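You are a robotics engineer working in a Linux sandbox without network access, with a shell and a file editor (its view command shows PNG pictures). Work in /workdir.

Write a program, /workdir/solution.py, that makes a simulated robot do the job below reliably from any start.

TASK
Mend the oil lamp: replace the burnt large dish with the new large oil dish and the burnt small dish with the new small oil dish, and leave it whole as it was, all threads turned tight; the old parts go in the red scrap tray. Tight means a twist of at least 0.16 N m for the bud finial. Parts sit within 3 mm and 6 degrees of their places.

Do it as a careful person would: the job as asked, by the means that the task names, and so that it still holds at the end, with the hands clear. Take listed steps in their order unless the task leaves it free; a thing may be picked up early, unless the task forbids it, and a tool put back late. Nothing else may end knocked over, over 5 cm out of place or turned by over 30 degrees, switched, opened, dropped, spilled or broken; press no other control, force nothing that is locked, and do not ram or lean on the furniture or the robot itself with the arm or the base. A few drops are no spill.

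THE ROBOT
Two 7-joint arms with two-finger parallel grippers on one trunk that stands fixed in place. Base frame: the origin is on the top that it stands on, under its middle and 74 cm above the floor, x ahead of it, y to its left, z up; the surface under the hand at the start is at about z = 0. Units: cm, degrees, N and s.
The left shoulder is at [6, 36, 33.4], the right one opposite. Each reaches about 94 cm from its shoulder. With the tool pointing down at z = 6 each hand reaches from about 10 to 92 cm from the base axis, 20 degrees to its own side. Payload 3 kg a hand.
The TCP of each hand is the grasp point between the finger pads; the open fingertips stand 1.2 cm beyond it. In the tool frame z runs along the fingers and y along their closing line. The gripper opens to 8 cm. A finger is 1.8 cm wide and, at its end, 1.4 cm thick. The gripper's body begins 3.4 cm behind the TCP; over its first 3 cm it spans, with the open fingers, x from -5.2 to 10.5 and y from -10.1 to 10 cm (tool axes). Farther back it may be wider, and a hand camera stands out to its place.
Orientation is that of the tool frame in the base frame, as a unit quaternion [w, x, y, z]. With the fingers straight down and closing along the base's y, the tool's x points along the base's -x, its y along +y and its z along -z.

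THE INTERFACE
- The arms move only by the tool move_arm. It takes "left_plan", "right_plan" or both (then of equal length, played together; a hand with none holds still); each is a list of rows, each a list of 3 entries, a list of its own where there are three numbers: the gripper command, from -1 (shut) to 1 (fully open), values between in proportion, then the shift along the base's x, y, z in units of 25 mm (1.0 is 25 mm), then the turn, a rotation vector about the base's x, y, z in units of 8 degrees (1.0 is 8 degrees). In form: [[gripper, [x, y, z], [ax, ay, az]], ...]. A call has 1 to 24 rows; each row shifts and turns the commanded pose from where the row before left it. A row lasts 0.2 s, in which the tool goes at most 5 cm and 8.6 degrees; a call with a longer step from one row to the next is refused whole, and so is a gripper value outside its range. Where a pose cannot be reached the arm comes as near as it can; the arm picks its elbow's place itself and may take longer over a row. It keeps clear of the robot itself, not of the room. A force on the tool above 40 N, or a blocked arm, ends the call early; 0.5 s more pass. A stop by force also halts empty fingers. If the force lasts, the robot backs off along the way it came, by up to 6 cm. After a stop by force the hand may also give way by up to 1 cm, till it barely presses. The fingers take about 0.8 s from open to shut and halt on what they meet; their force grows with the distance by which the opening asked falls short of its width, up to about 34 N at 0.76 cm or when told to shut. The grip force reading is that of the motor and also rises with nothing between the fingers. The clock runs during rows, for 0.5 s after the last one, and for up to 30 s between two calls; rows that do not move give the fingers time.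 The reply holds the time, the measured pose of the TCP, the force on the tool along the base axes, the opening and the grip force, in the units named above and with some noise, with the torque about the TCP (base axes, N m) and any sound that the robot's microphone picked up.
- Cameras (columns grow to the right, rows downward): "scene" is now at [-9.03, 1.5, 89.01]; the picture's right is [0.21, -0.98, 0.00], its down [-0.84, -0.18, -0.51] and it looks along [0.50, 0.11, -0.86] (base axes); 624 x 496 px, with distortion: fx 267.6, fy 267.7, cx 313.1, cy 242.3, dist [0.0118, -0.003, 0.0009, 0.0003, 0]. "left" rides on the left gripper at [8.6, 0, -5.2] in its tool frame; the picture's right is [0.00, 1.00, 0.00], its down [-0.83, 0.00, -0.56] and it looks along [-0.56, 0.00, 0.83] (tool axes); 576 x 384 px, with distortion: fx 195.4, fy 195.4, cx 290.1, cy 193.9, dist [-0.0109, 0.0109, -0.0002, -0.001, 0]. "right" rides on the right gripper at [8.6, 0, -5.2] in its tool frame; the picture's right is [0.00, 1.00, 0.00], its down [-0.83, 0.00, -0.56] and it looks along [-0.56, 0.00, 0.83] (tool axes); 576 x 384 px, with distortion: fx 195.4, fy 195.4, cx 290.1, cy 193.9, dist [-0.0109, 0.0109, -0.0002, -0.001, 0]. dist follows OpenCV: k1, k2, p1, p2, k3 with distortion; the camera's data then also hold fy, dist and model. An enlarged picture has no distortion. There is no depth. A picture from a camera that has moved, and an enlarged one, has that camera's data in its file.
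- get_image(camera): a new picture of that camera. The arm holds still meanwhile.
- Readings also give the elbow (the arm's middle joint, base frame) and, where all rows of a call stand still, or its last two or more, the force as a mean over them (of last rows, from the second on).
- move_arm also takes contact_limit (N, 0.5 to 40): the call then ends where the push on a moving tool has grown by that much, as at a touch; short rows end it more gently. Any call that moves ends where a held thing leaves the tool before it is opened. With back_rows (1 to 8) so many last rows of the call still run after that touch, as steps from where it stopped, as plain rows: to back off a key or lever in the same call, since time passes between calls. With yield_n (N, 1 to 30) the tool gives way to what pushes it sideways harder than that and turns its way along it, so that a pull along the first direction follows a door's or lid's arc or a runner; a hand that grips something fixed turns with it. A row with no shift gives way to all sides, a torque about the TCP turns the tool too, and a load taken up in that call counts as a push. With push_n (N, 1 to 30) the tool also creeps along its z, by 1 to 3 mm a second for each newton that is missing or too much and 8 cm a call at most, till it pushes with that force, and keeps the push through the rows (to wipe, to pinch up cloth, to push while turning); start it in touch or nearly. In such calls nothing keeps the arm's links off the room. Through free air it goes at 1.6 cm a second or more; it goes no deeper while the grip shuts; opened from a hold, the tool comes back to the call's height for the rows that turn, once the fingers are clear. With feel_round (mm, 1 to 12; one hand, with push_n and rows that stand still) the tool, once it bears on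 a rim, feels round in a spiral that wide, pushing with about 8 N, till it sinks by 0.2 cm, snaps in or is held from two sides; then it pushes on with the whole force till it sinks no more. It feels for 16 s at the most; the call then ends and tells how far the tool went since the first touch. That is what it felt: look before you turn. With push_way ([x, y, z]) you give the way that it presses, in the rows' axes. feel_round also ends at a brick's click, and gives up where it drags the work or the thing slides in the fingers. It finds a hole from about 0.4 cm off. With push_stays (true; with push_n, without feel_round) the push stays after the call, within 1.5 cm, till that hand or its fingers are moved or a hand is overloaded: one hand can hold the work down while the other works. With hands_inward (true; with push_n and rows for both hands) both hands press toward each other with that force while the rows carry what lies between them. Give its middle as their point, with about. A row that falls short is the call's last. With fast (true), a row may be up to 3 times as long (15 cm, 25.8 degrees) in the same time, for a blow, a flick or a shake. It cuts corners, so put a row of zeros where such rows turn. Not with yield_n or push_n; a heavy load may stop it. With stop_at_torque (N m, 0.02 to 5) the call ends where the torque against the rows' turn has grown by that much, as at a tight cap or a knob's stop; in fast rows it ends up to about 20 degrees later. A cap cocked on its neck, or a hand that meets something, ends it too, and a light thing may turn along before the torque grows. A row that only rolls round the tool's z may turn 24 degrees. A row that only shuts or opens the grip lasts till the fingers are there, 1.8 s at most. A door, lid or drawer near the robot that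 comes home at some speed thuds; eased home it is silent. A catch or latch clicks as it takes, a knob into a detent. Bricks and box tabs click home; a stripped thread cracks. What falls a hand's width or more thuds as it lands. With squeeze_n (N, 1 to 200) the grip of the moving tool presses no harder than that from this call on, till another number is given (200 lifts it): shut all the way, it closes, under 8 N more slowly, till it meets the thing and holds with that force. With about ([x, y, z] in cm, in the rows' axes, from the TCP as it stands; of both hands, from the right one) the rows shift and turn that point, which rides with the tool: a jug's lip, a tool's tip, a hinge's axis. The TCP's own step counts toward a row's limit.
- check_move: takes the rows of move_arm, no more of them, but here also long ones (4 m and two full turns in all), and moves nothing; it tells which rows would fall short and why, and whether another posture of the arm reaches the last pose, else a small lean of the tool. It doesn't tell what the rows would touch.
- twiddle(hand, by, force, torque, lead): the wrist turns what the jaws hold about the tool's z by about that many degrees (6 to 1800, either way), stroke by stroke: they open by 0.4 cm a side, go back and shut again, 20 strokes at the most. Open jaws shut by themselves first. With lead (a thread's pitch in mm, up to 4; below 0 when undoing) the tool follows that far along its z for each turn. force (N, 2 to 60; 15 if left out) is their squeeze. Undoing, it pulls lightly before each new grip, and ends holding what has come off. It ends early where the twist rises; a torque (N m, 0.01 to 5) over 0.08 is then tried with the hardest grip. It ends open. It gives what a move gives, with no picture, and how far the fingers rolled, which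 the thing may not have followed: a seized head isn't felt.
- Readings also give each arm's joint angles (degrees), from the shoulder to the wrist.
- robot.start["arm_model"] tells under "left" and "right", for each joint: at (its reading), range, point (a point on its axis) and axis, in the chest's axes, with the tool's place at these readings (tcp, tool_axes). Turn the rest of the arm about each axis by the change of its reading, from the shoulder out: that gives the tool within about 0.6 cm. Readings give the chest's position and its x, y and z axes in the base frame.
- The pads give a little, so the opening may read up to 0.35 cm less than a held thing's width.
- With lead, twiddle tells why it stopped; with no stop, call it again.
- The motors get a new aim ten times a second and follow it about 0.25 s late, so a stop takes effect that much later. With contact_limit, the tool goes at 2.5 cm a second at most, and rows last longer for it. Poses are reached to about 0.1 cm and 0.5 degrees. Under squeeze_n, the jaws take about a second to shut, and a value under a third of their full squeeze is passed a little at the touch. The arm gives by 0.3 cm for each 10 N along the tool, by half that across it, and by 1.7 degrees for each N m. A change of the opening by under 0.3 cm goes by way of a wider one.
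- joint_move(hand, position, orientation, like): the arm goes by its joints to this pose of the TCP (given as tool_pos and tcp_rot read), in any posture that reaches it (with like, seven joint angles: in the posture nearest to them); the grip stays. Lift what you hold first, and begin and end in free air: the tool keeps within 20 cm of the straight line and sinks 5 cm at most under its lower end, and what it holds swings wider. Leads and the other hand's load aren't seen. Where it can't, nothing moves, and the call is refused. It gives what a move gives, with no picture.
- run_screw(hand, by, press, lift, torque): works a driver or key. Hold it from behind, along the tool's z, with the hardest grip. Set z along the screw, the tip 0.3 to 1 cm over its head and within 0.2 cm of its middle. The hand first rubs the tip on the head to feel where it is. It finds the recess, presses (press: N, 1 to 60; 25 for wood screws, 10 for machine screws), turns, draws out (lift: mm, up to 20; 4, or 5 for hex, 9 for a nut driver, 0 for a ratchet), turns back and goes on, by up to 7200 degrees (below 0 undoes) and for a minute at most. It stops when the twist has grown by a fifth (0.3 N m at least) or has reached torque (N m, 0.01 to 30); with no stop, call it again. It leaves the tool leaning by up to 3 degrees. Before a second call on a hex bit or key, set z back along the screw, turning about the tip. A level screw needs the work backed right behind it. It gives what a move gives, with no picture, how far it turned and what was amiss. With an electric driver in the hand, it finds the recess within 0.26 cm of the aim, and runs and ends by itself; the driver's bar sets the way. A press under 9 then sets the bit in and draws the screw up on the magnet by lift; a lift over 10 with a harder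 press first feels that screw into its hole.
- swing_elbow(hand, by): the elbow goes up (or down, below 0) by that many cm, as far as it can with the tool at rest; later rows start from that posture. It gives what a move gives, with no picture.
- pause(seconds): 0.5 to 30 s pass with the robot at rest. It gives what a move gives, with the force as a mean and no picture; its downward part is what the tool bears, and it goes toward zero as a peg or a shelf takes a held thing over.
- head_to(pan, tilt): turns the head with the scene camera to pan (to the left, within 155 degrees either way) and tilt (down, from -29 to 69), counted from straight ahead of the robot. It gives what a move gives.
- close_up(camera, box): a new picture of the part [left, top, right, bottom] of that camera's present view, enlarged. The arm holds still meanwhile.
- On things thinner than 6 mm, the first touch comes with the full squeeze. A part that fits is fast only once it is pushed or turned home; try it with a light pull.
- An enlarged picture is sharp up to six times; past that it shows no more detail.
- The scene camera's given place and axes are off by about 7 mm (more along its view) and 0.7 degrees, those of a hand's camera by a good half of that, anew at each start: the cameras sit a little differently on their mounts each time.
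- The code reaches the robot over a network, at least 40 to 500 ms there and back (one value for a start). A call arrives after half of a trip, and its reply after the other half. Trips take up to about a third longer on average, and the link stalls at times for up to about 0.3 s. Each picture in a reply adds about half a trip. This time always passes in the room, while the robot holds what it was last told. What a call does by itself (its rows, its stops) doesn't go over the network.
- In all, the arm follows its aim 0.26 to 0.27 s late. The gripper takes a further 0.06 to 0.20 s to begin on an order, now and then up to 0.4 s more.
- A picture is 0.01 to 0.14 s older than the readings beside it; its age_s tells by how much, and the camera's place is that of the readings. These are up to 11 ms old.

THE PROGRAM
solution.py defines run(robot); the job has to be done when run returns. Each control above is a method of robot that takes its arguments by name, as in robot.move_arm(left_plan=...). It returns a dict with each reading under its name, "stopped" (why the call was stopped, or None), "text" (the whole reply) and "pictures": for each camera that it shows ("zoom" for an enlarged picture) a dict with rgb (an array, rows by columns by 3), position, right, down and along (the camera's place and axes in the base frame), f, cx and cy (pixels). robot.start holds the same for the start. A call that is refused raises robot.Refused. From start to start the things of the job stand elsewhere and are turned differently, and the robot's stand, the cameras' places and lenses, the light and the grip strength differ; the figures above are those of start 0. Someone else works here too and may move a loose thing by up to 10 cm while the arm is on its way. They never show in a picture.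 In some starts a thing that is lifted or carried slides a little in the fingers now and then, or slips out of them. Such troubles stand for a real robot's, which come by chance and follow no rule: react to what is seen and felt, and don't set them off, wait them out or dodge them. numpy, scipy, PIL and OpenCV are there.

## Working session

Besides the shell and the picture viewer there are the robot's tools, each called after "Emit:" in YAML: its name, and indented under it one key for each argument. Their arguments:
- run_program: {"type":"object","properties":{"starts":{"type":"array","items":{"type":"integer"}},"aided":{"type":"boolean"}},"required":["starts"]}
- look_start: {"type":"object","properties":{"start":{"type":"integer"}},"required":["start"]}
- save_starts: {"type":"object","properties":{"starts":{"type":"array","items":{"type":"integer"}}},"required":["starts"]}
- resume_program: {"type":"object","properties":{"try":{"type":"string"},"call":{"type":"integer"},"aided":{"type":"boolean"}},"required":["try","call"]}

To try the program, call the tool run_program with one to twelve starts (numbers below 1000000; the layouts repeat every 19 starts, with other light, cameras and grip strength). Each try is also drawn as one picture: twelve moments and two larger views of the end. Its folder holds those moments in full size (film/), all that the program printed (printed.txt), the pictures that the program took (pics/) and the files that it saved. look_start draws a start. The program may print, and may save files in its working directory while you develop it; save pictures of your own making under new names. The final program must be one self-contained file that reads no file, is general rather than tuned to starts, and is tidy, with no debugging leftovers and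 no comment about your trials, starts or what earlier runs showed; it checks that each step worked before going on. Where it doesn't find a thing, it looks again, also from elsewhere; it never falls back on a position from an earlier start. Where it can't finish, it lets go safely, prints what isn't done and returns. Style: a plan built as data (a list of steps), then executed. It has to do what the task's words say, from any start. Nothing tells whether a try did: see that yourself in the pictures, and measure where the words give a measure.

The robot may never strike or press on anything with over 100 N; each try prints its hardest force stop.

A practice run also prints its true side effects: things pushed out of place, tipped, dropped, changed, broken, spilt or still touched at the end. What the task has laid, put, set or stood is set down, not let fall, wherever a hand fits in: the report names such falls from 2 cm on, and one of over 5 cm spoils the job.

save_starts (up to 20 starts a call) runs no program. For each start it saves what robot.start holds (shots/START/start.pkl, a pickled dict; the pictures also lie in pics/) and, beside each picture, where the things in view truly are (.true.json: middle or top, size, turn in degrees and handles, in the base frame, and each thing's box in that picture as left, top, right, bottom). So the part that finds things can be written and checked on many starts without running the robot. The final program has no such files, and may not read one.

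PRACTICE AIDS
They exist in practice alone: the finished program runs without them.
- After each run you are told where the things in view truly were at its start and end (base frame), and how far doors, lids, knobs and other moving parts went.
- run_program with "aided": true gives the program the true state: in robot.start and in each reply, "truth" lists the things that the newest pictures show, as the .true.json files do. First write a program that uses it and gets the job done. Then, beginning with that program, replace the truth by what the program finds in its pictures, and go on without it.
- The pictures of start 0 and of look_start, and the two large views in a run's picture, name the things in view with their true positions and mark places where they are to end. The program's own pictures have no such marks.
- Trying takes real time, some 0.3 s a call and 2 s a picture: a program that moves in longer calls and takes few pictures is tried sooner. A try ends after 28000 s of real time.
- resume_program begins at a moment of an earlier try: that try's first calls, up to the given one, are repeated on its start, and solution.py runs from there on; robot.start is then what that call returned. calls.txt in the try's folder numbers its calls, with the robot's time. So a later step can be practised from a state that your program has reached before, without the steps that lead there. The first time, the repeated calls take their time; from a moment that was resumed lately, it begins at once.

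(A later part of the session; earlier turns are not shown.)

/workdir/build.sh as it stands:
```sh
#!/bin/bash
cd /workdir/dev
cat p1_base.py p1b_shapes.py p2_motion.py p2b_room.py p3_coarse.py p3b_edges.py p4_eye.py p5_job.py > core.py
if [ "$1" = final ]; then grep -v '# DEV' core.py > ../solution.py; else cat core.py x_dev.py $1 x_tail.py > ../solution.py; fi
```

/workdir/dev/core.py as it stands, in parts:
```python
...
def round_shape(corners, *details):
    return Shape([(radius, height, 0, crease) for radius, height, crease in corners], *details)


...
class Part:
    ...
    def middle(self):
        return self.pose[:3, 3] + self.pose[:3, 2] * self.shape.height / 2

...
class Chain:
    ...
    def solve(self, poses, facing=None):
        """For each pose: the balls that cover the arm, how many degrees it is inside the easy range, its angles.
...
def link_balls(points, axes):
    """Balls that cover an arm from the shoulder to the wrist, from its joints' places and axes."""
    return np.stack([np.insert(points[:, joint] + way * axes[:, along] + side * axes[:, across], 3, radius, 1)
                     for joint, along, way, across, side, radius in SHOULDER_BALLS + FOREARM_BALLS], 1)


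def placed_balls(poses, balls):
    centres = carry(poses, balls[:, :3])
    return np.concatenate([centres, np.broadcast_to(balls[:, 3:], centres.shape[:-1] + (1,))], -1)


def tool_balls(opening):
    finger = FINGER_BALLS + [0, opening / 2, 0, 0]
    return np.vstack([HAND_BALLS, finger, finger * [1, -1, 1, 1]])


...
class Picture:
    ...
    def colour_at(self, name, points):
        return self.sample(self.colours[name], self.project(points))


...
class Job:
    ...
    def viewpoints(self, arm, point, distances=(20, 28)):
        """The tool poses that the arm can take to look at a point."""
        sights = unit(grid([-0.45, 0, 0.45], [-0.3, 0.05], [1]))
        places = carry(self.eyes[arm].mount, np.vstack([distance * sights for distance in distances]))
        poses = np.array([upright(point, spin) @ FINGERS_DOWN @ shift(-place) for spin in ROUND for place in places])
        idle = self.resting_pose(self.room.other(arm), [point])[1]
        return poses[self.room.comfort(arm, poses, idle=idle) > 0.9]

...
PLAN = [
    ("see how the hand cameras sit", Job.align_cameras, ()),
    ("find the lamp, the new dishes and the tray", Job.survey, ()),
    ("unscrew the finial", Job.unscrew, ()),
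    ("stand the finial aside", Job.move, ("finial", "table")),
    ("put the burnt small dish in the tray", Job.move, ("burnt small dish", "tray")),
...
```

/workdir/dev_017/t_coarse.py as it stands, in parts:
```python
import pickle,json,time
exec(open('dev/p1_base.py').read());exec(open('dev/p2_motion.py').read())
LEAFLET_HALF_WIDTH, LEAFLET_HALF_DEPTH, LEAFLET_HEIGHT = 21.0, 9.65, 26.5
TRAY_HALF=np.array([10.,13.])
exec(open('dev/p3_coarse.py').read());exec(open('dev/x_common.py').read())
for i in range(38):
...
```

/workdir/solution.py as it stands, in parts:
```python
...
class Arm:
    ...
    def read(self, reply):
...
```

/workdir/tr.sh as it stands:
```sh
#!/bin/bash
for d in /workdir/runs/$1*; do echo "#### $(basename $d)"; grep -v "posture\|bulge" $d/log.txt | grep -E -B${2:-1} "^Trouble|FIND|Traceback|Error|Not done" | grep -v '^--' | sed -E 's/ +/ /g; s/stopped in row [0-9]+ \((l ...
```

```bash
cd /workdir/dev && sed -n 401,800p p5_job.py
```

```text
        usual = list(self.ways(part, grips(part.shape), goal))
        arms = [self.screwing_arm()] if part is self.finial and destination == "lamp" else self.arms
        lasts = [(way, self.setting_marks(part, way, poses).max()) for way in usual if way.arm in arms]
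        choices = [(min(way.mark, mark), way, destination, None) for way, mark in lasts]
        if max(choice[0] for choice in choices) < ENOUGH:
            choices += self.relays(part, [way for way in usual if way.mark > BARELY], lasts)
        if max(choice[0] for choice in choices) < ENOUGH:
            unusual = [way for way in self.ways(part, grips(part.shape, True), goal) if way.mark > BARELY]
            choices += self.relays(part, unusual, lasts)
            if not part.shape.rim:
                choices += [(min(way.mark, 0.1 + way.mark / 50), way, "loose", None) for way in unusual]
        mark, *best = max(choices, key=lambda choice: (min(choice[0], 1.2), self.eyes[choice[1].arm].calibrated, choice[0]))
        if mark < BARELY:
            raise Trouble(f"no hand can bring the {part.name} to the {destination}")
        return best

    def choose_target(self, arm, destination, spot=None):
        part = arm.load
        poses, welcome = self.targets(part, destination, spot)
        if destination == "loose":
            poses = poses @ turn(Z, -bearing(arm.hold[2, :3]))
        tools = poses @ inverse(arm.hold)
        marks = self.work_marks(arm, part, poses[0], tools, arm.grasp.opening)
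        if marks.max() < BARELY:
            raise Trouble(f"the {arm.name} hand cannot set the {part.name} down at the {destination}")
        if part is self.finial and destination == "lamp":
            turning = np.abs(arm.chain.spin(tools) - self.stroke(arm)[1]) / 30
        else:
            turning = np.abs(arm.chain.spin(tools) - arm.chain.spin(arm.aim)) / 400
        merit = np.minimum(marks, 2) + np.minimum(marks, 0.5) * 20 + welcome - turning
        for _ in range(6):
            best = merit.argmax()
            if self.room.route(arm, raised(tools[best], self.lift_for(poses[best]))):
                break
            merit[length(tools[:, :3, 3] - tools[best, :3, 3]) < 4] -= 5
        return poses[best]

    # ------------------------------------------------------------ taking and setting down

    def take(self, part, way):
        """Pick a part up, unless a close look shows that it lies otherwise than was thought."""
        arm, lift, planned = way.arm, self.lift_for(part.pose), part.pose @ way.pose
        arm.opening = way.grip.opening
        self.travel_to(arm, raised(planned, lift))
        self.look(arm, part)
        tool = part.pose @ way.pose
        if length(tool[:3, 3] - planned[:3, 3]) > 0.7:
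            return
        near = tool @ shift(-2.2 * Z)
        stopped = arm.follow(line(arm.aim, near, 2.0) + [near]) or arm.go(tool, 0.4, contact_limit=6)
        show(arm, 'at grip', stopped)  # DEV
        if length(tool[:3, 3] - arm.pose[:3, 3]) < 0.5:
            if not stopped:
                arm.settle(tool, 0.06)
            arm.set_jaws(0)
        if not way.grip.thickness[0] < arm.width < way.grip.thickness[1]:
            arm.shunned.append(tool)
            raise Trouble(f"the {arm.name} hand did not get hold of the {part.name}")
        arm.load, arm.hold, arm.grasp, part.place = part, inverse(arm.pose) @ part.pose, way.grip, "hand"
        away = (part.middle() - self.foot.middle()) * [1, 1, 0]
        overhang = LARGE_DISH.radius + max(part.shape.radius, 3) - length(away)
        if overhang > 0 and part.middle()[2] < 4 and len(self.stack()) > 1:
            arm.go(shift(unit(away) * overhang + Z) @ arm.aim, 0.5, contact_limit=10)
        stopped = arm.go(raised(arm.aim, lift), 1.0)
        if stopped:
            raise Trouble(f"the {part.name} did not come up: {stopped}")
        self.eyes[arm].measure_load()

    def lower(self, arm, height, push, fine=0.7):
        """Bring the TCP down to a height, giving way sideways, until the load rests. The last part goes slowly."""
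        stuck = 0
        for _ in range(12):
            before = arm.pose[2, 3]
            levels = [before]
            while levels[-1] > height:
                levels.append(levels[-1] - (0.45 if levels[-1] > height + fine + 0.45 else 0.12))
            stopped = arm.follow([raised(arm.aim, level - before) for level in levels[1:]], contact_limit=push)
            show(arm, f'lower {arm.pose[2,3]-height:.2f}', stopped)  # DEV
            stuck = stuck + 1 if arm.pose[2, 3] > before - 0.08 else 0
            if not stopped or stuck == 2 or arm.pose[2, 3] < height + fine - 0.15:
                break
            arm.rest(3)
            sideways = arm.force * [1, 1, 0]
            if length(sideways) > 0.8:
                arm.go(shift(unit(sideways) * (0.03 + length(sideways) / 70)) @ arm.aim)

    def thread_on(self, arm, tool):
        """Bring the load's hole over the tip of the rod and a little way down it."""
        level = raised(tool, ROD_TOP - arm.load.seat)
        over = raised(level, 0.25)
        arm.follow(line(arm.aim, raised(level, 1.5)) + [over, over])
        arm.settle(over, 0.04)
        if arm.load is not self.finial:
            self.lower(arm, level[2, 3] - 0.7, 3.5, 0.3)
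            if arm.pose[2, 3] > level[2, 3] - 0.4:
                raise Trouble(f"the {arm.load.name} does not go over the rod")

    def let_go(self, arm, place):
        part = arm.unload(place)
        arm.aim = arm.pose
        above, back = raised(arm.aim, self.lift_for(part.pose)), arm.aim @ shift(-2.2 * Z)
        arm.set_jaws(arm.grasp.opening)
        arm.follow(line(arm.aim, back, 0.8) + line(back, above, 2.0) + [above])

    def approach_tray(self, arm):
        """Bring the load over the tray, and follow the tray if it stands elsewhere than was thought."""
        for height in (12, 15, 18, 22):
            self.travel_to(arm, raised(self.choose_target(arm, "tray"), height) @ inverse(arm.hold))
            arm.load.pose = arm.pose @ arm.hold
            picture = self.overview(arm, self.room.known() + [arm.load])
            before = self.room.tray
            score, self.room.tray = follow_tray(picture, before)
            report_tray(picture, before, self.room.tray, 0, score)  # DEV
            if score > 0.27 and length(self.room.tray[:3, 3] - before[:3, 3]) < 2.5:
                return
        raise Trouble("the tray is not where it should be")

    def check_in_tray(self, picture, part):
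        """Count a dish as lost if the picture shows the tray's floor in its place, or the table round it."""
        within = carry(part.pose, ring(2.0, 1.0, ROUND))
        around = carry(part.pose, ring(part.shape.radius + 0.6, 1.5, ROUND))
        print('   in tray', part.name, picture.colour_at("red", within).mean(), picture.colour_at("wood", around).mean(), picture.colour_at("red", around).mean())  # DEV
        if (picture.colour_at("red", within).mean() > 0.3
                or picture.colour_at("wood", around).mean() > picture.colour_at("red", around).mean() + 0.5):
            part.place = "lost"

    def put(self, arm, destination, spot):
        part, on_lamp = arm.load, destination == "lamp"
        if destination == "tray":
            self.approach_tray(arm)
        pose = self.choose_target(arm, destination, spot)
        self.travel_to(arm, raised(pose, self.lift_for(pose)) @ inverse(arm.hold))
        if on_lamp:
            self.look(arm, self.foot)
            pose[:2, 3] = self.foot.pose[:2, 3]
        self.eyes[arm].measure_load(on_lamp)
        tool = pose @ inverse(arm.hold)
        if on_lamp:
            self.thread_on(arm, tool)
        else:
            arm.go(raised(tool, 3.0))
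        rise = THREAD_LENGTH if on_lamp and part is self.finial else 0.0
        self.lower(arm, tool[2, 3] + rise - 0.35, 8 if on_lamp and part.shape is STEM else 3.5)
        if arm.pose[2, 3] > tool[2, 3] + rise + (0.12 if rise else 0.4):
            arm.shunned += [] if on_lamp else [tool]
            raise Trouble(f"the {part.name} does not go all the way down")
        if rise:
            self.roll_to(arm, self.stroke(arm)[0], True, stop_at_torque=0.12)
        self.let_go(arm, destination)
        if destination != "loose":
            place = self.foot.pose[:2, 3] if on_lamp else part.pose[:2, 3]
            part.pose = upright([*place, pose[2, 3] + rise], bearing(part.pose[:3, 0]))
        self.look(arm, part)
        if destination == "tray":
            self.check_in_tray(self.overview(arm), part)

    def move(self, name, destination):
        part = self.parts[name]
        for _ in range(10):
            if part.place == destination:
                return
            if not self.foot.measured:
                self.set_aside()
                self.calibrate(self.screwing_arm())
            if part.place == "lost":
                self.find(part)
                continue
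            arm, stop, spot = next((arm for arm in self.arms if arm.load is part), None), destination, None
            if arm is None:
                way, stop, spot = self.choose(part, destination)
                arm = way.arm
                print(name, arm.name, stop, spot, round(way.mark, 2))  # DEV
                if stop == "lamp" and not self.eyes[arm].calibrated and len(self.viewpoints(arm, self.foot.middle())) > 20:
                    self.calibrate(arm)
                self.make_way_for(arm, [part.pose[:3, 3], self.goal_place(stop) if spot is None else spot])
                self.take(part, way)
            if arm.load:
                self.put(arm, stop, spot)
        raise Trouble(f"the {name} has not come to the {destination}")

    # ------------------------------------------------------------ the thread

    def on_finial(self, spin, rise):
        """The tool's pose on the finial, when that stands rise over its seat."""
        return upright(self.foot.pose[:3, 3] + Z * (self.finial.seat + FINIAL.grip[1] + rise), spin) @ FINGERS_DOWN

    def spin_range(self, arm, idle=None):
        """The widest range of spins, as (least, most, mark), through which the tool can turn on the finial."""
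        middle = bearing(self.foot.pose[:3, 3] - arm.chain.shoulder) - arm.chain.sense * arm.chain.limits[6].mean()
        spins = middle + span(140, 5)
        marks = self.room.comfort(arm, [self.on_finial(spin, 0) for spin in spins], FINIAL.opening, self.stack(), idle)
        runs, count = ndimage.label(marks > 0)
        if not count:
            return middle, middle, -1.0
        longest = runs == np.bincount(runs)[1:].argmax() + 1
        return spins[longest][0], spins[longest][-1], marks[longest].max()

    def screwing_arm(self):
        """The arm that has the most room to turn the finial."""
        def room_to_turn(arm):
            least, most, mark = self.spin_range(arm, self.resting_pose(self.room.other(arm), [self.foot.middle()])[1])
            return (most - least) * min(mark, 1.0) + 30 * self.eyes[arm].calibrated
        return max(self.arms, key=room_to_turn)

    def stroke(self, arm):
        """The least and the most spin of a stroke. It is a whole number of the finial's eight sides long."""
        least, most, _ = self.spin_range(arm)
        stroke = (most - least) // 45 * 45
        if stroke < 45:
            raise Trouble("there is no room to turn the finial")
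        return (least + most - stroke) / 2, (least + most + stroke) / 2

    def roll_to(self, arm, spin, along_thread=False, **options):
        start, change = arm.aim, spin - arm.chain.spin(arm.aim)
        turns = np.linspace(0, change, int(abs(change) / (20 if along_thread else 23)) + 2)[1:]
        lead = THREAD_PITCH / 360 * along_thread
        return arm.follow([raised(start, lead * angle) @ turn(Z, -angle) for angle in turns], **options)

    def finial_rise(self, arm):
        """Look how far the finial stands over its seat."""
        view, scene = self.look(arm, self.foot), self.room.known()
        seated = raised(self.foot.pose, self.finial.seat)
        self.finial.pose = search([view], self.finial, [seated], grid([0], [0], np.arange(-0.2, 1, 0.05)), 0.1)[0][1]
        fit([view], [self.finial], scene, [Freedom([self.finial], (0.02, 0.02, 0.2, 0, 0, 0))], (0.1, 0.06, 0.06))
        report(view, [self.finial], scene)  # DEV
        if support([view], [self.finial], scene) < BORNE_OUT:
            self.finial.place = "lost"
            raise Trouble("the finial does not stand on the rod")
        return self.finial.pose[2, 3] - self.finial.seat

    def reach_finial(self):
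        """Bring the open hand round the finial. Return the arm, the ends of its stroke and the finial's rise."""
        arm = self.screwing_arm()
        if not self.eyes[arm].calibrated or not self.foot.measured:
            self.calibrate(arm)
        self.make_way_for(arm, [self.foot.middle()])
        arm.opening, spin = FINIAL.opening, np.clip(arm.chain.spin(arm.aim), *self.stroke(arm))
        self.travel_to(arm, self.on_finial(spin, 5.5))
        rise = self.finial_rise(arm)
        stopped = arm.go(self.on_finial(spin, 4.5)) or arm.go(self.on_finial(spin, rise), 0.5, contact_limit=6)
        if stopped:
            raise Trouble(f"the {arm.name} hand did not get round the finial: {stopped}")
        return arm, *self.stroke(arm), rise

    def grip_finial(self, arm, spin, rise):
        """Open the hand, turn it back to a spin and shut it on the finial."""
        arm.set_jaws(FINIAL.opening)
        self.roll_to(arm, spin)
        arm.settle(self.on_finial(spin, rise), 0.1)
        arm.aim = arm.pose
        arm.set_jaws(0)
        if not FINIAL.thickness[0] < arm.width < FINIAL.thickness[1]:
            raise Trouble(f"the {arm.name} hand did not get hold of the finial")

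    def unscrew(self):
        """Undo the finial stroke by stroke, until a light pull lifts it off."""
        if self.finial.place != "lamp":
            return
        arm, least, most, first = self.reach_finial()
        lead = THREAD_PITCH * (most - least) / 360
        for rise in np.arange(first, THREAD_LENGTH + 0.4, lead):
            self.grip_finial(arm, least, min(rise, THREAD_LENGTH))
            stopped = self.roll_to(arm, most, True)
            show(arm, f'undo {rise:.2f}', stopped)  # DEV
            if stopped:
                raise Trouble(f"the finial does not turn: {stopped}")
            if rise + lead > THREAD_LENGTH - 0.1:
                before = arm.aim
                self.finial.pose[2, 3] = self.finial.seat + THREAD_LENGTH
                hold = inverse(arm.pose) @ self.finial.pose
                if not arm.go(raised(before, 0.6), 0.1, contact_limit=3.5):
                    arm.load, arm.hold, arm.grasp, self.finial.place = self.finial, hold, grips(FINIAL)[0], "hand"
                    arm.go(raised(arm.aim, 4), 1.0)
                    self.eyes[arm].measure_load()
                    return
                arm.go(before)
        raise Trouble("the finial does not come off")

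    def tighten(self):
        """Turn the finial down until it seats, then to the torque; check that it is both down and tight."""
        self.move("finial", "lamp")
        arm, least, most, first = self.reach_finial()
        for rise in np.arange(first, -0.3, -THREAD_PITCH * (most - least) / 360):
            self.grip_finial(arm, most, max(rise, 0))
            stopped = self.roll_to(arm, least, True, stop_at_torque=0.12)
            show(arm, f'do {rise:.2f}', stopped)  # DEV
            if stopped and rise < 0.25:
                break
        reply = arm.read(self.robot.twiddle(hand=arm.name, by=180, force=30, torque=TIGHT, lead=10 * THREAD_PITCH))
        print(reply['text'][reply['text'].index('head pan'):])  # DEV
        arm.aim = arm.pose
        arm.set_jaws(FINIAL.opening)
        arm.go(raised(arm.aim, 5.5), 1.5)
        self.finial.pose[2, 3] = self.finial.seat + max(rise, 0)
        rise = self.finial_rise(arm)
        if rise > max(0.3, first - 0.1):
            self.unscrew()
        if rise > 0.2 or "torque asked" not in (reply["stopped"] or ""):
            raise Trouble("the finial is not yet down and tight")

    # ------------------------------------------------------------ the end, and mishaps

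    def inspect(self):
        """See from the head that the old dishes are still in the tray, and leave the hands clear."""
        picture = next(self.overviews())
        for part in self.room.parts:
            if part.colour == "dark":
                self.check_in_tray(picture, part)
                self.move(part.name, "tray")
        self.withdraw()

    def back_off(self):
        """Open empty hands and lift low ones."""
        for arm in self.arms:
            arm.aim = arm.pose
            if arm.load is None and arm.opening == 0:
                arm.set_jaws(arm.width + 1.0)
            if arm.aim[2, 3] < 18:
                near_lamp = length(arm.aim[:2, 3] - self.foot.pose[:2, 3]) < 8
                arm.go(raised(arm.aim, 19 - arm.aim[2, 3] if near_lamp else 5), 0.5, contact_limit=15)

    def set_aside(self):
        """Set down by touch whatever a hand holds, to be looked at and taken anew."""
        for arm in self.arms:
            if arm.load:
                pose = self.choose_target(arm, "table")
                self.travel_to(arm, raised(pose, 6) @ inverse(arm.hold))
                self.lower(arm, 1.0, 3.5)
                self.let_go(arm, "lost")
                self.eyes[arm].calibrated = False

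    def perform(self, action, arguments):
        """Try a step until it has worked; after each mishap back off, and after every second one begin afresh."""
        for attempt in range(ATTEMPTS):
            try:
                if attempt:
                    self.back_off()
                if attempt and attempt % 2 == 0:
                    self.set_aside()
                action(self, *arguments)
                return True
            except (Trouble, self.robot.Refused) as trouble:
                print("Trouble:", trouble)
        return False

    def give_up(self):
        self.back_off()
        self.set_aside()
        self.withdraw()


ATTEMPTS = 8
PLAN = [
    ("see how the hand cameras sit", Job.align_cameras, ()),
    ("find the lamp, the new dishes and the tray", Job.survey, ()),
    ("unscrew the finial", Job.unscrew, ()),
    ("stand the finial aside", Job.move, ("finial", "table")),
    ("put the burnt small dish in the tray", Job.move, ("burnt small dish", "tray")),
    ("stand the stem aside", Job.move, ("stem", "table")),
    ("put the burnt large dish in the tray", Job.move, ("burnt large dish", "tray")),
    ("fit the new large dish", Job.move, ("new large dish", "lamp")),
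    ("fit the stem", Job.move, ("stem", "lamp")),
    ("fit the new small dish", Job.move, ("new small dish", "lamp")),
    ("screw the finial on tight", Job.tighten, ()),
    ("check the tray and draw the hands back", Job.inspect, ()),
]


def run(robot):
    job = Job(robot)
    for number, (title, action, arguments) in enumerate(PLAN):
        print('==', title, job.arms[0].clock, job.arms[1].clock)  # DEV
        if not job.perform(action, arguments):
            job.perform(Job.give_up, ())
            print("Not done:", "; ".join(step[0] for step in PLAN[number:]))
            return
    print("The lamp is mended.")
```

```bash
cd /workdir && ./tr.sh 033 | cut -c1-200 | head -60
```

```text
#### 033_start42
#### 033_start47
#### 033_start54
#### 033_start57
#### 033_start58
#### 033_start59
#### 033_start60
#### 033_start65
 lower 0.58 F [-0.1 0.1 -1.1] w 0.29 : the force on the tool changed 
Trouble: the new small dish does not go over the rod
#### 033_start74
 STOP right 327.8  the held thing left the tool
Trouble: the burnt large dish slipped out of the right hand
 lead 0.69 [ 32. -20.6] last [ 28.71 -18.66 14.49]
 FIND v23 burnt large dish n 1614 sup 0.83 [ 28.82 -18.64 5.34] err [ 0. 0.05 -0.06] lean 0.2/0
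#### 033_start76
 STOP left 385.4  the held thing left the tool
Trouble: the new large dish slipped out of the left hand
 lead 0.85 [28.8 47.2] last [32.68 37.6 11.79]
 FIND v38 new large dish n 578 sup 0.89 [29.17 47.73 0.97] err [-0.06 -0.03 -0.03] lean 0.2/0
#### 033_start81
#### 033_start88
 v41 new small dish hand sup 0.87 0.87 err [0.03 0.05 0.11] lean 2.5/2
Trouble: the new small dish slipped out of the left hand
 lead 1.0 [39.15 35.8 ] last [37.24 35.9 11.98]
 FIND v42 new small dish n 578 sup 0.89 [39.43 35.72 0.93] err [-0.08 0.06 -0.07] lean 0.3/0
```

```bash
cd /workdir && ./build.sh final && wc solution.py && awk 'length>120{print FILENAME":"FNR": "$0}' solution.py; python3 -m pyflakes solution.py 2>&1 | head; python3 -m pycodestyle --max-line-length=120 solution.py 2>&1 | head
cat > /tmp/unused.py <<'E'
import ast,re,sys,builtins
src=open('/workdir/solution.py').read();t=ast.parse(src)
words=re.findall(r'[A-Za-z_][A-Za-z_0-9]*',src)
from collections import Counter
loads=Counter()
for n in ast.walk(t):
    if isinstance(n,ast.Name) and isinstance(n.ctx,ast.Load): loads[n.id]+=1
    if isinstance(n,ast.Attribute) and isinstance(n.ctx,ast.Load): loads['.'+n.attr]+=1
glob=set(dir(builtins))
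for n in t.body:
    names=[]
    if isinstance(n,(ast.FunctionDef,ast.ClassDef)): names=[n.name]
    elif isinstance(n,ast.Assign): names=[x.id for tg in n.targets for x in ast.walk(tg) if isinstance(x,ast.Name)]
    elif isinstance(n,(ast.Import,ast.ImportFrom)): names=[a.asname or a.name for a in n.names]
    for x in names:
        glob.add(x)
        if not loads[x]: print('unused global',x)
    if isinstance(n,ast.ClassDef):
        for m in n.body:
            if isinstance(m,ast.FunctionDef) and not loads['.'+m.name] and not m.name.startswith('__'): print('unused method',n.name,m.name)
for n in ast.walk(t):
    if isinstance(n,ast.Attribute) and isinstance(n.ctx,ast.Store) and not loads['.'+n.attr]: print('unused attr',n.attr,n.lineno)
def funcs(body):
    for n in body:
        if isinstance(n,ast.FunctionDef): yield n
        elif isinstance(n,ast.ClassDef): yield from funcs(n.body)
for f in funcs(t.body):
    st=set();ld=set()
    for n in ast.walk(f):
        if isinstance(n,ast.Name): (ld if isinstance(n.ctx,ast.Load) else st).add(n.id)
        if isinstance(n,ast.arg): st.add(n.arg)
        if isinstance(n,ast.FunctionDef) and n is not f: st.add(n.name)
        if isinstance(n,ast.ExceptHandler) and n.name: st.add(n.name)
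    for x in st-ld-{'self','_','_eye'}: print('unused local',f.name,x)
    for x in ld-st-glob: print('undefined',f.name,x)
    for x in st&(glob-set(dir(builtins))): print('shadows',f.name,x)
E
python3 /tmp/unused.py; grep -n "print\|truth\|open(" solution.py
```

```text
 1838 11329 94070 solution.py
solution.py:175: FOOT = round_shape([(0, 0, 0), (5.8, 0, 0), (6, 0.63, 1), (5.2, 0.9, 1), (4.97, 1.3, 1), (3.28, 1.67, 1), (1.42, 2.85, 1),
solution.py:369:         return np.vstack([link_balls(points, axes * self.chain.sense)[0], placed_balls(self.pose, tool_balls(self.width))])
solution.py:408:         """By how many degrees the joints are from their usual posture, or from that in which the shoulder faces a way."""
solution.py:717:     """Where the tray is, given the pose it had: (score, pose). That pose stands unless the picture speaks against it."""
solution.py:730:     points = points[(picture.colour_at("wood", points - 3 * away) > 0) & (picture.colour_at("wood", points + 17 * away) <= 0)]
solution.py:890:             change = np.linalg.solve(effects.T * weights @ effects + np.eye(len(used)), effects.T * weights @ misses - used)
solution.py:1483:         mark, *best = max(choices, key=lambda choice: (min(choice[0], 1.2), self.eyes[choice[1].arm].calibrated, choice[0]))
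solution.py:1639:                 if stop == "lamp" and not self.eyes[arm].calibrated and len(self.viewpoints(arm, self.foot.middle())) > 20:
python3.13: No module named pyflakes
python3.13: No module named pycodestyle
unused global run
unused local run title
1805:                print("Trouble:", trouble)
1836:            print("Not done:", "; ".join(step[0] for step in PLAN[number:]))
1838:    print("The lamp is mended.")
```

```bash
cd /workdir/dev && mkdir -p bak33 && cp p*.py bak33/ && python3 - <<'E'
def sub(f,a,b):
    s=open(f).read(); assert s.count(a)==1,(f,a,s.count(a)); open(f,'w').write(s.replace(a,b))
sub('p1b_shapes.py','''FOOT = round_shape([(0, 0, 0), (5.8, 0, 0), (6, 0.63, 1), (5.2, 0.9, 1), (4.97, 1.3, 1), (3.28, 1.67, 1), (1.42, 2.85, 1),
                    (1.2, 3.6, 0), (1.82, 4.4, 1), (0.3, 4.4, 1), (0.3, 11.27, 0), (0.2, 11.4, 1), (0, 11.4, 0)],
''','''FOOT = round_shape([(0, 0, 0), (5.8, 0, 0), (6, 0.63, 1), (5.2, 0.9, 1), (4.97, 1.3, 1), (3.28, 1.67, 1),
                    (1.42, 2.85, 1), (1.2, 3.6, 0), (1.82, 4.4, 1),
                    (0.3, 4.4, 1), (0.3, 11.27, 0), (0.2, 11.4, 1), (0, 11.4, 0)],
''')
sub('p2_motion.py','''        return np.vstack([link_balls(points, axes * self.chain.sense)[0], placed_balls(self.pose, tool_balls(self.width))])
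''','''        links = link_balls(points, axes * self.chain.sense)[0]
        return np.vstack([links, placed_balls(self.pose, tool_balls(self.width))])
''')
sub('p2_motion.py','''"""By how many degrees the joints are from their usual posture, or from that in which the shoulder faces a way."""''',
'''"""How many degrees the joints are from their usual posture, or from one with the shoulder facing a way."""''')
sub('p3_coarse.py','''"""Where the tray is, given the pose it had: (score, pose). That pose stands unless the picture speaks against it."""''',
'''"""Where the tray is: (score, pose). The pose that it had stands, unless the picture speaks against it."""''')
sub('p3_coarse.py','''    points = points[(picture.colour_at("wood", points - 3 * away) > 0) & (picture.colour_at("wood", points + 17 * away) <= 0)]
''','''    wood_before, wood_behind = (picture.colour_at("wood", points + step * away) > 0 for step in (-3, 17))
    points = points[wood_before & ~wood_behind]
''')
sub('p3b_edges.py','''            change = np.linalg.solve(effects.T * weights @ effects + np.eye(len(used)), effects.T * weights @ misses - used)
''','''            weighted = effects.T * weights
            change = np.linalg.solve(weighted @ effects + np.eye(len(used)), weighted @ misses - used)
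''')
sub('p5_job.py','''        mark, *best = max(choices, key=lambda choice: (min(choice[0], 1.2), self.eyes[choice[1].arm].calibrated, choice[0]))
''','''        mark, *best = max(choices, key=lambda each: (min(each[0], 1.2), self.eyes[each[1].arm].calibrated, each[0]))
''')
sub('p5_job.py','''                if stop == "lamp" and not self.eyes[arm].calibrated and len(self.viewpoints(arm, self.foot.middle())) > 20:
''','''                if (stop == "lamp" and not self.eyes[arm].calibrated
                        and len(self.viewpoints(arm, self.foot.middle())) > 20):
''')
sub('p5_job.py','''    for number, (title, action, arguments) in enumerate(PLAN):
        print('==', title, job''','''    for number, (_, action, arguments) in enumerate(PLAN):
        print('==', _, job''')
E
cat > ../build.sh <<'E'
#!/bin/bash
cd /workdir/dev
python3 - <<'P'
parts='p1_base p1b_shapes p2_motion p2b_room p3_coarse p3b_edges p4_eye p5_job'.split()
open('core.py','w').write('\n\n\n'.join(open(p+'.py').read().strip('\n') for p in parts)+'\n')
P
if [ "$1" = final ]; then grep -v '# DEV' core.py > ../solution.py; else cat core.py x_dev.py $1 x_tail.py > ../solution.py; fi
E
cd .. && ./build.sh final && awk 'length>120{print FILENAME":"FNR": "$0}' solution.py; python3 /tmp/unused.py; grep -n "#" solution.py | cut -c1-150; cat mk.sh
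```

```text
unused global run
20:# ---------------------------------------------------------------- geometry
103:# ---------------------------------------------------------------- the things
189:TIGHT = 0.28        # N m, with a margin over what is asked
199:    seat: float                 # its height on the lamp
201:    place: str                  # upright on the "lamp", "table" or "tray"; else "hand", "loose" or "lost"
203:    measured: bool = False      # whether its pose comes from a close look
253:# ---------------------------------------------------------------- the arms
255:# Balls (x, y, z, radius) in the tool frame that cover the hand, its camera and the wrist.
263:# Balls that cover the links: the joint they are placed from, the joint whose axis runs along the link and
264:# the way along it, the joint whose axis runs across the link and the way along that, and the radius.
355:        self.load = None        # the part in the hand
356:        self.hold = None        # its pose in the tool frame
357:        self.grasp = None       # the Grip that holds it
358:        self.shunned = []       # poses that did not work out
420:        if change > 70 and self.aim[2, 3] < 25:     # on a long swing the hand may sink a little
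444:# ---------------------------------------------------------------- keeping clear
446:ELBOW_GIVE = 5.0    # an arm swings its forearm this far round the other's shoulder by itself
567:# ---------------------------------------------------------------- pictures
656:# ---------------------------------------------------------------- finding things by colour
658:# A pattern is a list of (points, colour, weight); a weight below 0 asks that this colour is not seen.
679:    frame = frame[(frame[:, 0] > -1) | (np.abs(frame[:, 1]) < LEAFLET_HALF[1])]     # lower down the back leaf shows
752:# ---------------------------------------------------------------- measuring things by their edges
754:FAINT_EDGE = 0.025      # change of colour per pixel, as a share of the brightness round about
755:# Boxes (least corner, greatest corner) that cover one finger of the shut hand, in the tool frame.
759:# The ends of the straight edges that a hand's camera sees on one fingertip of the shut hand.
1086:# ---------------------------------------------------------------- the job
1088:ENOUGH, BARELY = 0.5, -0.8      # marks of poses: good enough, and usable where nothing else is
1109:        self.spouts = None              # the way that the old dishes' spouts pointed
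1110:        self.spots = None               # bare places on the table
1118:    # ------------------------------------------------------------ getting about
1170:    # ------------------------------------------------------------ looking round
1342:            pose = pose @ shift(Z * STEM.height) @ turn(X, 180)     # its ends are alike
1352:            part.place = "loose"        # what fell into the tray is set down anew
1389:    # ------------------------------------------------------------ choosing hand, grip and place
1516:    # ------------------------------------------------------------ taking and setting down
1655:    # ------------------------------------------------------------ the thread
1771:    # ------------------------------------------------------------ the end, and mishaps
#!/bin/bash
cd /workdir; export OMP_NUM_THREADS=1 OPENBLAS_NUM_THREADS=1
python3 dev/mock.py 0 1 2 3 4 5 6 7 8 9 > /tmp/a.txt 2>&1 & python3 dev/mock.py 10 11 12 13 14 15 16 17 18 > /tmp/b.txt 2>&1; wait; cat /tmp/a.txt /tmp/b.txt | cut -c1-400
```

Emit:
run_program:
  starts: [1000,1001,1002,1003,1004,1005,1006,1007,1008,1009,1010,1011]

```text
start 1000: the program ran to its end; ended at 535 s after 351 calls; force stops 0; side effects: none; picture: runs/034_start1000/film.png
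truly, at the start (base frame, cm): oil lamp foot middle [50.9, 13.3, 5.7], turned -100.0 degrees; large oil dish middle [19.9, 10.4, 1.0], turned 17.0 degrees; lamp stem middle [50.9, 13.3, 7.5], turned -100.0 degrees; small oil dish middle [34.8, 42.4, 1.0], turned -32.0 degrees; bud finial middle [50.9, 13.3, 13.5], turned -100.0 degrees; burnt large dish middle [50.6, 13.4, 5.4], turned -100.0 degrees; burnt small dish middle [50.7, 13.3, 11.3], turned -100.0 degrees; scrap top [39.0, -21.0, 0.4], turned -90.0 degrees; leaflet middle [69.7, 9.4, 13.3], turned -91.0 degrees; red scrap tray middle [39.0, -21.0, 1.1], turned -90.0 degrees
truly, at the end (base frame, cm): oil lamp foot middle [50.9, 13.3, 5.7], turned -100.0 degrees; large oil dish middle [51.2, 13.4, 5.4], turned 115.0 degrees; lamp stem middle [50.9, 13.2, 7.5], turned -100.0 degrees; small oil dish middle [50.8, 13.0, 11.3], turned -28.0 degrees; bud finial middle [50.9, 13.3, 13.5], turned 20.0 degrees; burnt large dish middle [43.7, -21.3, 1.4], turned -96.0 degrees; burnt small dish middle [31.8, -24.5, 1.4], turned -126.0 degrees; scrap top [39.0, -21.0, 0.4], turned -90.0 degrees; red scrap tray middle [39.0, -21.0, 1.1], turned -90.0 degrees
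The lamp is mended.

start 1001: the program ran to its end; ended at 620 s after 394 calls; force stops 0; side effects: none; picture: runs/034_start1001/film.png
truly, at the start (base frame, cm): oil lamp foot middle [39.7, -9.9, 5.7], turned -14.0 degrees; large oil dish middle [20.0, -15.9, 1.0], turned -46.0 degrees; lamp stem middle [39.7, -9.9, 7.5], turned -14.0 degrees; small oil dish middle [16.7, 12.2, 1.0], turned -98.0 degrees; bud finial middle [39.7, -9.9, 13.5], turned -14.0 degrees; burnt large dish middle [39.6, -10.2, 5.4], turned -14.0 degrees; burnt small dish middle [39.7, -10.1, 11.3], turned -14.0 degrees; scrap top [56.6, -36.8, 0.4], turned -45.0 degrees; leaflet middle [55.9, 4.9, 13.3], turned -46.0 degrees; red scrap tray middle [56.6, -36.8, 1.1], turned -45.0 degrees
truly, at the end (base frame, cm): oil lamp foot middle [39.7, -9.9, 5.7], turned -14.0 degrees; large oil dish middle [39.6, -9.5, 5.4], turned -158.0 degrees; lamp stem middle [39.8, -9.8, 7.5], turned -67.0 degrees; small oil dish middle [39.5, -9.8, 11.3], turned -85.0 degrees; bud finial middle [39.7, -9.9, 13.5], turned 157.0 degrees; burnt large dish middle [59.6, -32.8, 1.4], turned -71.0 degrees; burnt small dish middle [49.2, -39.2, 1.4], turned 2.0 degrees; scrap top [56.6, -36.8, 0.4], turned -45.0 degrees; leaflet middle [55.9, 4.9, 13.3], turned -46.0 degrees
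Trouble: the stem does not go all the way down
Trouble: the finial does not stand on the rod
The lamp is mended.

start 1002: the program ran to its end; ended at 689 s after 396 calls; force stops 0; side effects: none; picture: runs/034_start1002/film.png
truly, at the start (base frame, cm): oil lamp foot middle [39.9, -32.4, 5.7], turned -81.0 degrees; large oil dish middle [24.6, -14.8, 1.0], turned 174.0 degrees; lamp stem middle [39.9, -32.4, 7.5], turned -81.0 degrees; small oil dish middle [17.2, 6.6, 1.0], turned 40.0 degrees; bud finial middle [39.9, -32.4, 13.5], turned -81.0 degrees; burnt large dish middle [39.6, -32.4, 5.4], turned -81.0 degrees; burnt small dish middle [39.7, -32.4, 11.3], turned -81.0 degrees; scrap top [34.0, -56.0, 0.4], turned -90.0 degrees; red scrap tray middle [34.0, -56.0, 1.1], turned -90.0 degrees; leaflet middle [58.6, -31.5, 13.3], turned -89.0 degrees
truly, at the end (base frame, cm): oil lamp foot middle [39.9, -32.3, 5.7], turned -81.0 degrees; large oil dish middle [39.8, -32.0, 5.4], turned -153.0 degrees; lamp stem middle [39.9, -32.3, 7.5], turned -88.0 degrees; small oil dish middle [40.1, -32.0, 11.3], turned 138.0 degrees; bud finial middle [39.9, -32.3, 13.5], turned 171.0 degrees; burnt large dish middle [38.8, -56.2, 1.4], turned -69.0 degrees; burnt small dish middle [27.1, -56.6, 1.4], turned -39.0 degrees; scrap top [34.0, -56.0, 0.4], turned -90.0 degrees; red scrap tray middle [34.0, -56.0, 1.1], turned -90.0 degrees
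The lamp is mended.

start 1003: the program ran to its end; ended at 735 s after 391 calls; force stops 0; side effects: none; picture: runs/034_start1003/film.png
truly, at the start (base frame, cm): oil lamp foot middle [25.4, -27.2, 5.7], turned -52.0 degrees; large oil dish middle [19.8, -4.4, 1.0], turned 29.0 degrees; small oil dish middle [37.5, 22.9, 1.0], turned -161.0 degrees; bud finial middle [25.4, -27.2, 13.5], turned -52.0 degrees; burnt large dish middle [25.1, -27.4, 5.4], turned -52.0 degrees; burnt small dish middle [25.2, -27.4, 11.3], turned -52.0 degrees; scrap top [34.0, -56.0, 0.4], turned -90.0 degrees; leaflet middle [55.6, -22.7, 13.3], turned -95.0 degrees; red scrap tray middle [34.0, -56.0, 1.1], turned -90.0 degrees
truly, at the end (base frame, cm): oil lamp foot middle [25.4, -27.2, 5.7], turned -52.0 degrees; large oil dish middle [25.5, -27.5, 5.4], turned 20.0 degrees; small oil dish middle [25.2, -27.4, 11.3], turned -51.0 degrees; bud finial middle [25.4, -27.2, 13.5], turned 65.0 degrees; burnt large dish middle [39.2, -55.8, 1.4], turned -143.0 degrees; burnt small dish middle [27.3, -60.2, 1.4], turned -69.0 degrees; scrap top [34.0, -56.0, 0.4], turned -90.0 degrees; red scrap tray middle [34.0, -56.0, 1.1], turned -90.0 degrees
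The lamp is mended.

start 1004: the program ran to its end; ended at 381 s after 247 calls; force stops 0; side effects: ol stem is still touched; picture: runs/034_start1004/film.png
truly, at the start (base frame, cm): oil lamp foot middle [21.3, -31.3, 5.7], turned -107.0 degrees; large oil dish middle [16.1, -10.5, 1.0], turned -29.0 degrees; small oil dish middle [17.2, 8.2, 1.0], turned -49.0 degrees; bud finial middle [21.3, -31.3, 13.5], turned -107.0 degrees; burnt large dish middle [21.0, -31.2, 5.4], turned -107.0 degrees; burnt small dish middle [21.1, -31.2, 11.3], turned -107.0 degrees; leaflet middle [57.5, -33.6, 13.3], turned -89.0 degrees
truly, at the end (base frame, cm): oil lamp foot middle [21.3, -31.3, 5.7], turned -107.0 degrees; large oil dish middle [16.1, -10.5, 1.0], turned -29.0 degrees; lamp stem middle [20.9, -31.4, 18.9], turned -102.0 degrees; small oil dish middle [17.2, 8.2, 1.0], turned -49.0 degrees; bud finial middle [33.1, -11.9, 2.9], turned -17.0 degrees; burnt large dish middle [21.0, -31.2, 5.4], turned -105.0 degrees; burnt small dish middle [16.7, -60.0, 1.4], turned -81.0 degrees; red scrap tray middle [24.0, -56.0, 1.1], turned -90.0 degrees; leaflet middle [57.5, -33.6, 13.3], turned -89.0 degrees
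Trouble: the left hand cannot set the stem down at the table
Trouble: the left hand cannot set the stem down at the table
Trouble: the left hand cannot set the stem down at the table
Trouble: the left hand cannot set the stem down at the table
Trouble: the left hand cannot set the stem down at the table
Trouble: the left hand cannot set the stem down at the table
Trouble: the left hand cannot set the stem down at the table
Trouble: the left hand cannot set the stem down at the table
Trouble: the left hand cannot set the stem down at the table
Trouble: the left hand cannot set the stem down at the table
Trouble: the left hand cannot set the stem down at the table
Trouble: the left hand cannot set the stem down at the table
Trouble: the left hand cannot set the stem down at the table
Trouble: the left hand cannot set the stem down at the table
Trouble: the left hand cannot set the stem down at the table
Trouble: the left hand cannot set the stem down at the table
Not done: stand the stem aside; put the burnt large dish in the tray; fit the new large dish; fit the stem; fit the new small dish; screw the finial on tight; check the tray and draw the hands back

start 1005: the program ran to its end; ended at 558 s after 337 calls; force stops 0; side effects: none; picture: runs/034_start1005/film.png
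truly, at the start (base frame, cm): oil lamp foot middle [28.7, -18.9, 5.7], turned -109.0 degrees; large oil dish middle [16.8, -2.5, 1.0], turned -173.0 degrees; lamp stem middle [28.7, -18.9, 7.5], turned -109.0 degrees; small oil dish middle [29.7, 19.8, 1.0], turned 165.0 degrees; bud finial middle [28.7, -18.9, 13.5], turned -109.0 degrees; burnt large dish middle [28.4, -18.8, 5.4], turned -109.0 degrees; burnt small dish middle [28.5, -18.8, 11.3], turned -109.0 degrees; scrap top [29.0, -51.0, 0.4], turned -90.0 degrees; leaflet middle [56.3, -19.6, 13.3], turned -99.0 degrees; red scrap tray middle [29.0, -51.0, 1.1], turned -90.0 degrees
truly, at the end (base frame, cm): oil lamp foot middle [28.7, -18.9, 5.7], turned -109.0 degrees; large oil dish middle [29.0, -18.8, 5.4], turned 107.0 degrees; small oil dish middle [28.6, -18.7, 11.3], turned 178.0 degrees; bud finial middle [28.7, -18.9, 13.5], turned 74.0 degrees; burnt large dish middle [33.9, -48.3, 1.4], turned 174.0 degrees; burnt small dish middle [22.3, -54.9, 1.4], turned -171.0 degrees; scrap top [29.0, -51.0, 0.4], turned -90.0 degrees; red scrap tray middle [29.0, -51.0, 1.1], turned -90.0 degrees
The lamp is mended.

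start 1006: the program ran to its end; ended at 617 s after 366 calls; force stops 0; side effects: none; picture: runs/034_start1006/film.png
truly, at the start (base frame, cm): oil lamp foot middle [28.3, -27.5, 5.7], turned -111.0 degrees; large oil dish middle [19.9, -5.9, 1.0], turned 27.0 degrees; lamp stem middle [28.3, -27.5, 7.5], turned -111.0 degrees; small oil dish middle [18.2, 10.5, 1.0], turned -144.0 degrees; bud finial middle [28.3, -27.5, 13.5], turned -111.0 degrees; burnt large dish middle [28.0, -27.4, 5.4], turned -111.0 degrees; burnt small dish middle [28.0, -27.4, 11.3], turned -111.0 degrees; scrap top [29.0, -56.0, 0.4], turned -90.0 degrees; leaflet middle [54.9, -20.1, 13.3], turned -95.0 degrees; red scrap tray middle [29.0, -56.0, 1.1], turned -90.0 degrees
truly, at the end (base frame, cm): oil lamp foot middle [28.3, -27.5, 5.7], turned -111.0 degrees; large oil dish middle [28.4, -27.8, 5.4], turned 32.0 degrees; lamp stem middle [28.2, -27.6, 7.5], turned -118.0 degrees; small oil dish middle [28.1, -27.7, 11.3], turned -40.0 degrees; bud finial middle [28.3, -27.5, 13.5], turned 12.0 degrees; burnt large dish middle [34.4, -53.9, 1.4], turned 114.0 degrees; burnt small dish middle [22.3, -59.8, 1.4], turned -156.0 degrees; scrap top [29.0, -56.0, 0.4], turned -90.0 degrees; red scrap tray middle [29.0, -56.0, 1.1], turned -90.0 degrees
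The lamp is mended.

start 1007: the program ran to its end; ended at 733 s after 419 calls; force stops 0; side effects: none; picture: runs/034_start1007/film.png
truly, at the start (base frame, cm): oil lamp foot middle [18.1, 2.9, 5.7], turned -102.0 degrees; large oil dish middle [21.8, 53.3, 1.0], turned -80.0 degrees; small oil dish middle [35.7, 25.2, 1.0], turned -61.0 degrees; bud finial middle [18.1, 2.9, 13.5], turned -102.0 degrees; burnt large dish middle [17.7, 3.0, 5.4], turned -102.0 degrees; burnt small dish middle [17.8, 3.0, 11.3], turned -102.0 degrees; scrap top [29.0, -21.0, 0.4], turned -90.0 degrees; leaflet middle [58.1, 15.4, 13.3], turned -87.0 degrees
truly, at the end (base frame, cm): oil lamp foot middle [18.0, 2.9, 5.7], turned -102.0 degrees; large oil dish middle [17.9, 3.3, 5.4], turned -174.0 degrees; small oil dish middle [17.9, 2.8, 11.3], turned -30.0 degrees; bud finial middle [18.0, 2.9, 13.5], turned 49.0 degrees; burnt large dish middle [34.5, -21.0, 1.4], turned 24.0 degrees; burnt small dish middle [21.2, -21.2, 1.4], turned -96.0 degrees; scrap top [29.0, -21.0, 0.4], turned -90.0 degrees; red scrap tray middle [29.0, -21.0, 1.1], turned -90.0 degrees
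The lamp is mended.

start 1008: the program ran to its end; ended at 723 s after 468 calls; force stops 0; side effects: none; picture: runs/034_start1008/film.png
truly, at the start (base frame, cm): oil lamp foot middle [37.8, -13.3, 5.7], turned -52.0 degrees; large oil dish middle [22.0, 3.3, 1.0], turned 88.0 degrees; lamp stem middle [37.8, -13.3, 7.5], turned -52.0 degrees; small oil dish middle [7.0, 20.0, 1.0], turned 108.0 degrees; bud finial middle [37.8, -13.3, 13.5], turned -52.0 degrees; burnt large dish middle [37.6, -13.5, 5.4], turned -52.0 degrees; burnt small dish middle [37.6, -13.4, 11.3], turned -52.0 degrees; scrap top [56.6, -36.8, 0.4], turned -45.0 degrees; leaflet middle [63.0, -0.1, 13.3], turned -42.0 degrees; red scrap tray middle [56.6, -36.8, 1.1], turned -45.0 degrees
truly, at the end (base frame, cm): oil lamp foot middle [37.8, -13.2, 5.7], turned -52.0 degrees; large oil dish middle [37.9, -13.6, 5.4], turned 19.0 degrees; lamp stem middle [37.8, -13.2, 7.5], turned -50.0 degrees; small oil dish middle [38.1, -13.2, 11.3], turned 92.0 degrees; bud finial middle [37.8, -13.2, 13.5], turned 9.0 degrees; burnt large dish middle [59.6, -33.0, 1.4], turned -143.0 degrees; burnt small dish middle [48.4, -38.7, 1.4], turned -7.0 degrees; scrap top [56.6, -36.8, 0.4], turned -45.0 degrees
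Trouble: the new large dish slipped out of the left hand
Trouble: the new small dish slipped out of the right hand
The lamp is mended.

start 1009: the program ran to its end; ended at 651 s after 345 calls; force stops 0; side effects: none; picture: runs/034_start1009/film.png
truly, at the start (base frame, cm): oil lamp foot middle [40.6, -15.1, 5.7], turned -34.0 degrees; large oil dish middle [13.6, -16.1, 1.0], turned -161.0 degrees; lamp stem middle [40.6, -15.1, 7.5], turned -34.0 degrees; small oil dish middle [27.9, 9.1, 1.0], turned 124.0 degrees; bud finial middle [40.6, -15.1, 13.5], turned -34.0 degrees; burnt large dish middle [40.4, -15.4, 5.4], turned -34.0 degrees; burnt small dish middle [40.5, -15.3, 11.3], turned -34.0 degrees; scrap top [56.6, -36.8, 0.4], turned -45.0 degrees; leaflet middle [62.6, 3.4, 13.3], turned -45.0 degrees; red scrap tray middle [56.6, -36.8, 1.1], turned -45.0 degrees
truly, at the end (base frame, cm): oil lamp foot middle [40.6, -14.9, 5.7], turned -32.0 degrees; large oil dish middle [40.7, -14.6, 5.4], turned -178.0 degrees; lamp stem middle [40.6, -14.9, 7.5], turned -123.0 degrees; small oil dish middle [40.8, -14.8, 11.3], turned 110.0 degrees; bud finial middle [40.6, -14.9, 13.5], turned 169.0 degrees; burnt large dish middle [59.9, -32.8, 1.4], turned -129.0 degrees; burnt small dish middle [48.7, -39.1, 1.4], turned -10.0 degrees; scrap top [56.6, -36.8, 0.4], turned -45.0 degrees
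The lamp is mended.

start 1010: the program ran to its end; ended at 594 s after 323 calls; force stops 0; side effects: none; picture: runs/034_start1010/film.png
truly, at the start (base frame, cm): oil lamp foot middle [39.5, -23.8, 5.7], turned -65.0 degrees; large oil dish middle [20.5, -11.4, 1.0], turned 178.0 degrees; lamp stem middle [39.5, -23.8, 7.5], turned -65.0 degrees; small oil dish middle [49.4, 8.7, 1.0], turned -157.0 degrees; bud finial middle [39.5, -23.8, 13.5], turned -65.0 degrees; burnt large dish middle [39.2, -23.9, 5.4], turned -65.0 degrees; burnt small dish middle [39.3, -23.9, 11.3], turned -65.0 degrees; scrap top [39.0, -51.0, 0.4], turned -90.0 degrees; leaflet middle [70.9, -27.1, 13.3], turned -91.0 degrees; red scrap tray middle [39.0, -51.0, 1.1], turned -90.0 degrees
truly, at the end (base frame, cm): oil lamp foot middle [39.5, -23.8, 5.7], turned -65.0 degrees; large oil dish middle [39.6, -23.5, 5.4], turned 150.0 degrees; lamp stem middle [39.5, -23.7, 7.5], turned -58.0 degrees; small oil dish middle [39.4, -23.6, 11.3], turned -137.0 degrees; bud finial middle [39.5, -23.8, 13.5], turned 19.0 degrees; burnt large dish middle [43.9, -51.3, 1.4], turned -68.0 degrees; burnt small dish middle [31.9, -47.6, 1.4], turned -54.0 degrees; scrap top [39.0, -51.0, 0.4], turned -90.0 degrees; red scrap tray middle [39.0, -51.0, 1.1], turned -90.0 degrees
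The lamp is mended.

start 1011: the program ran to its end; ended at 692 s after 381 calls; force stops 0; side effects: none; picture: runs/034_start1011/film.png
truly, at the start (base frame, cm): oil lamp foot middle [32.6, -17.4, 5.7], turned -85.0 degrees; large oil dish middle [17.0, 0.7, 1.0], turned -45.0 degrees; lamp stem middle [32.6, -17.4, 7.5], turned -85.0 degrees; small oil dish middle [9.1, 19.4, 1.0], turned -156.0 degrees; bud finial middle [32.6, -17.4, 13.5], turned -85.0 degrees; burnt large dish middle [32.3, -17.4, 5.4], turned -85.0 degrees; burnt small dish middle [32.4, -17.4, 11.3], turned -85.0 degrees; scrap top [56.6, -36.8, 0.4], turned -45.0 degrees; leaflet middle [64.5, 0.2, 13.3], turned -44.0 degrees; red scrap tray middle [56.6, -36.8, 1.1], turned -45.0 degrees
truly, at the end (base frame, cm): oil lamp foot middle [32.6, -17.2, 5.7], turned -83.0 degrees; large oil dish middle [32.6, -17.5, 5.4], turned -14.0 degrees; lamp stem middle [32.7, -17.3, 7.5], turned -84.0 degrees; small oil dish middle [32.6, -17.0, 11.3], turned -157.0 degrees; bud finial middle [32.6, -17.2, 13.5], turned -21.0 degrees; burnt large dish middle [60.5, -32.8, 1.4], turned 96.0 degrees; burnt small dish middle [49.2, -38.9, 1.4], turned -82.0 degrees; scrap top [56.6, -36.8, 0.4], turned -45.0 degrees
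The lamp is mended.
```

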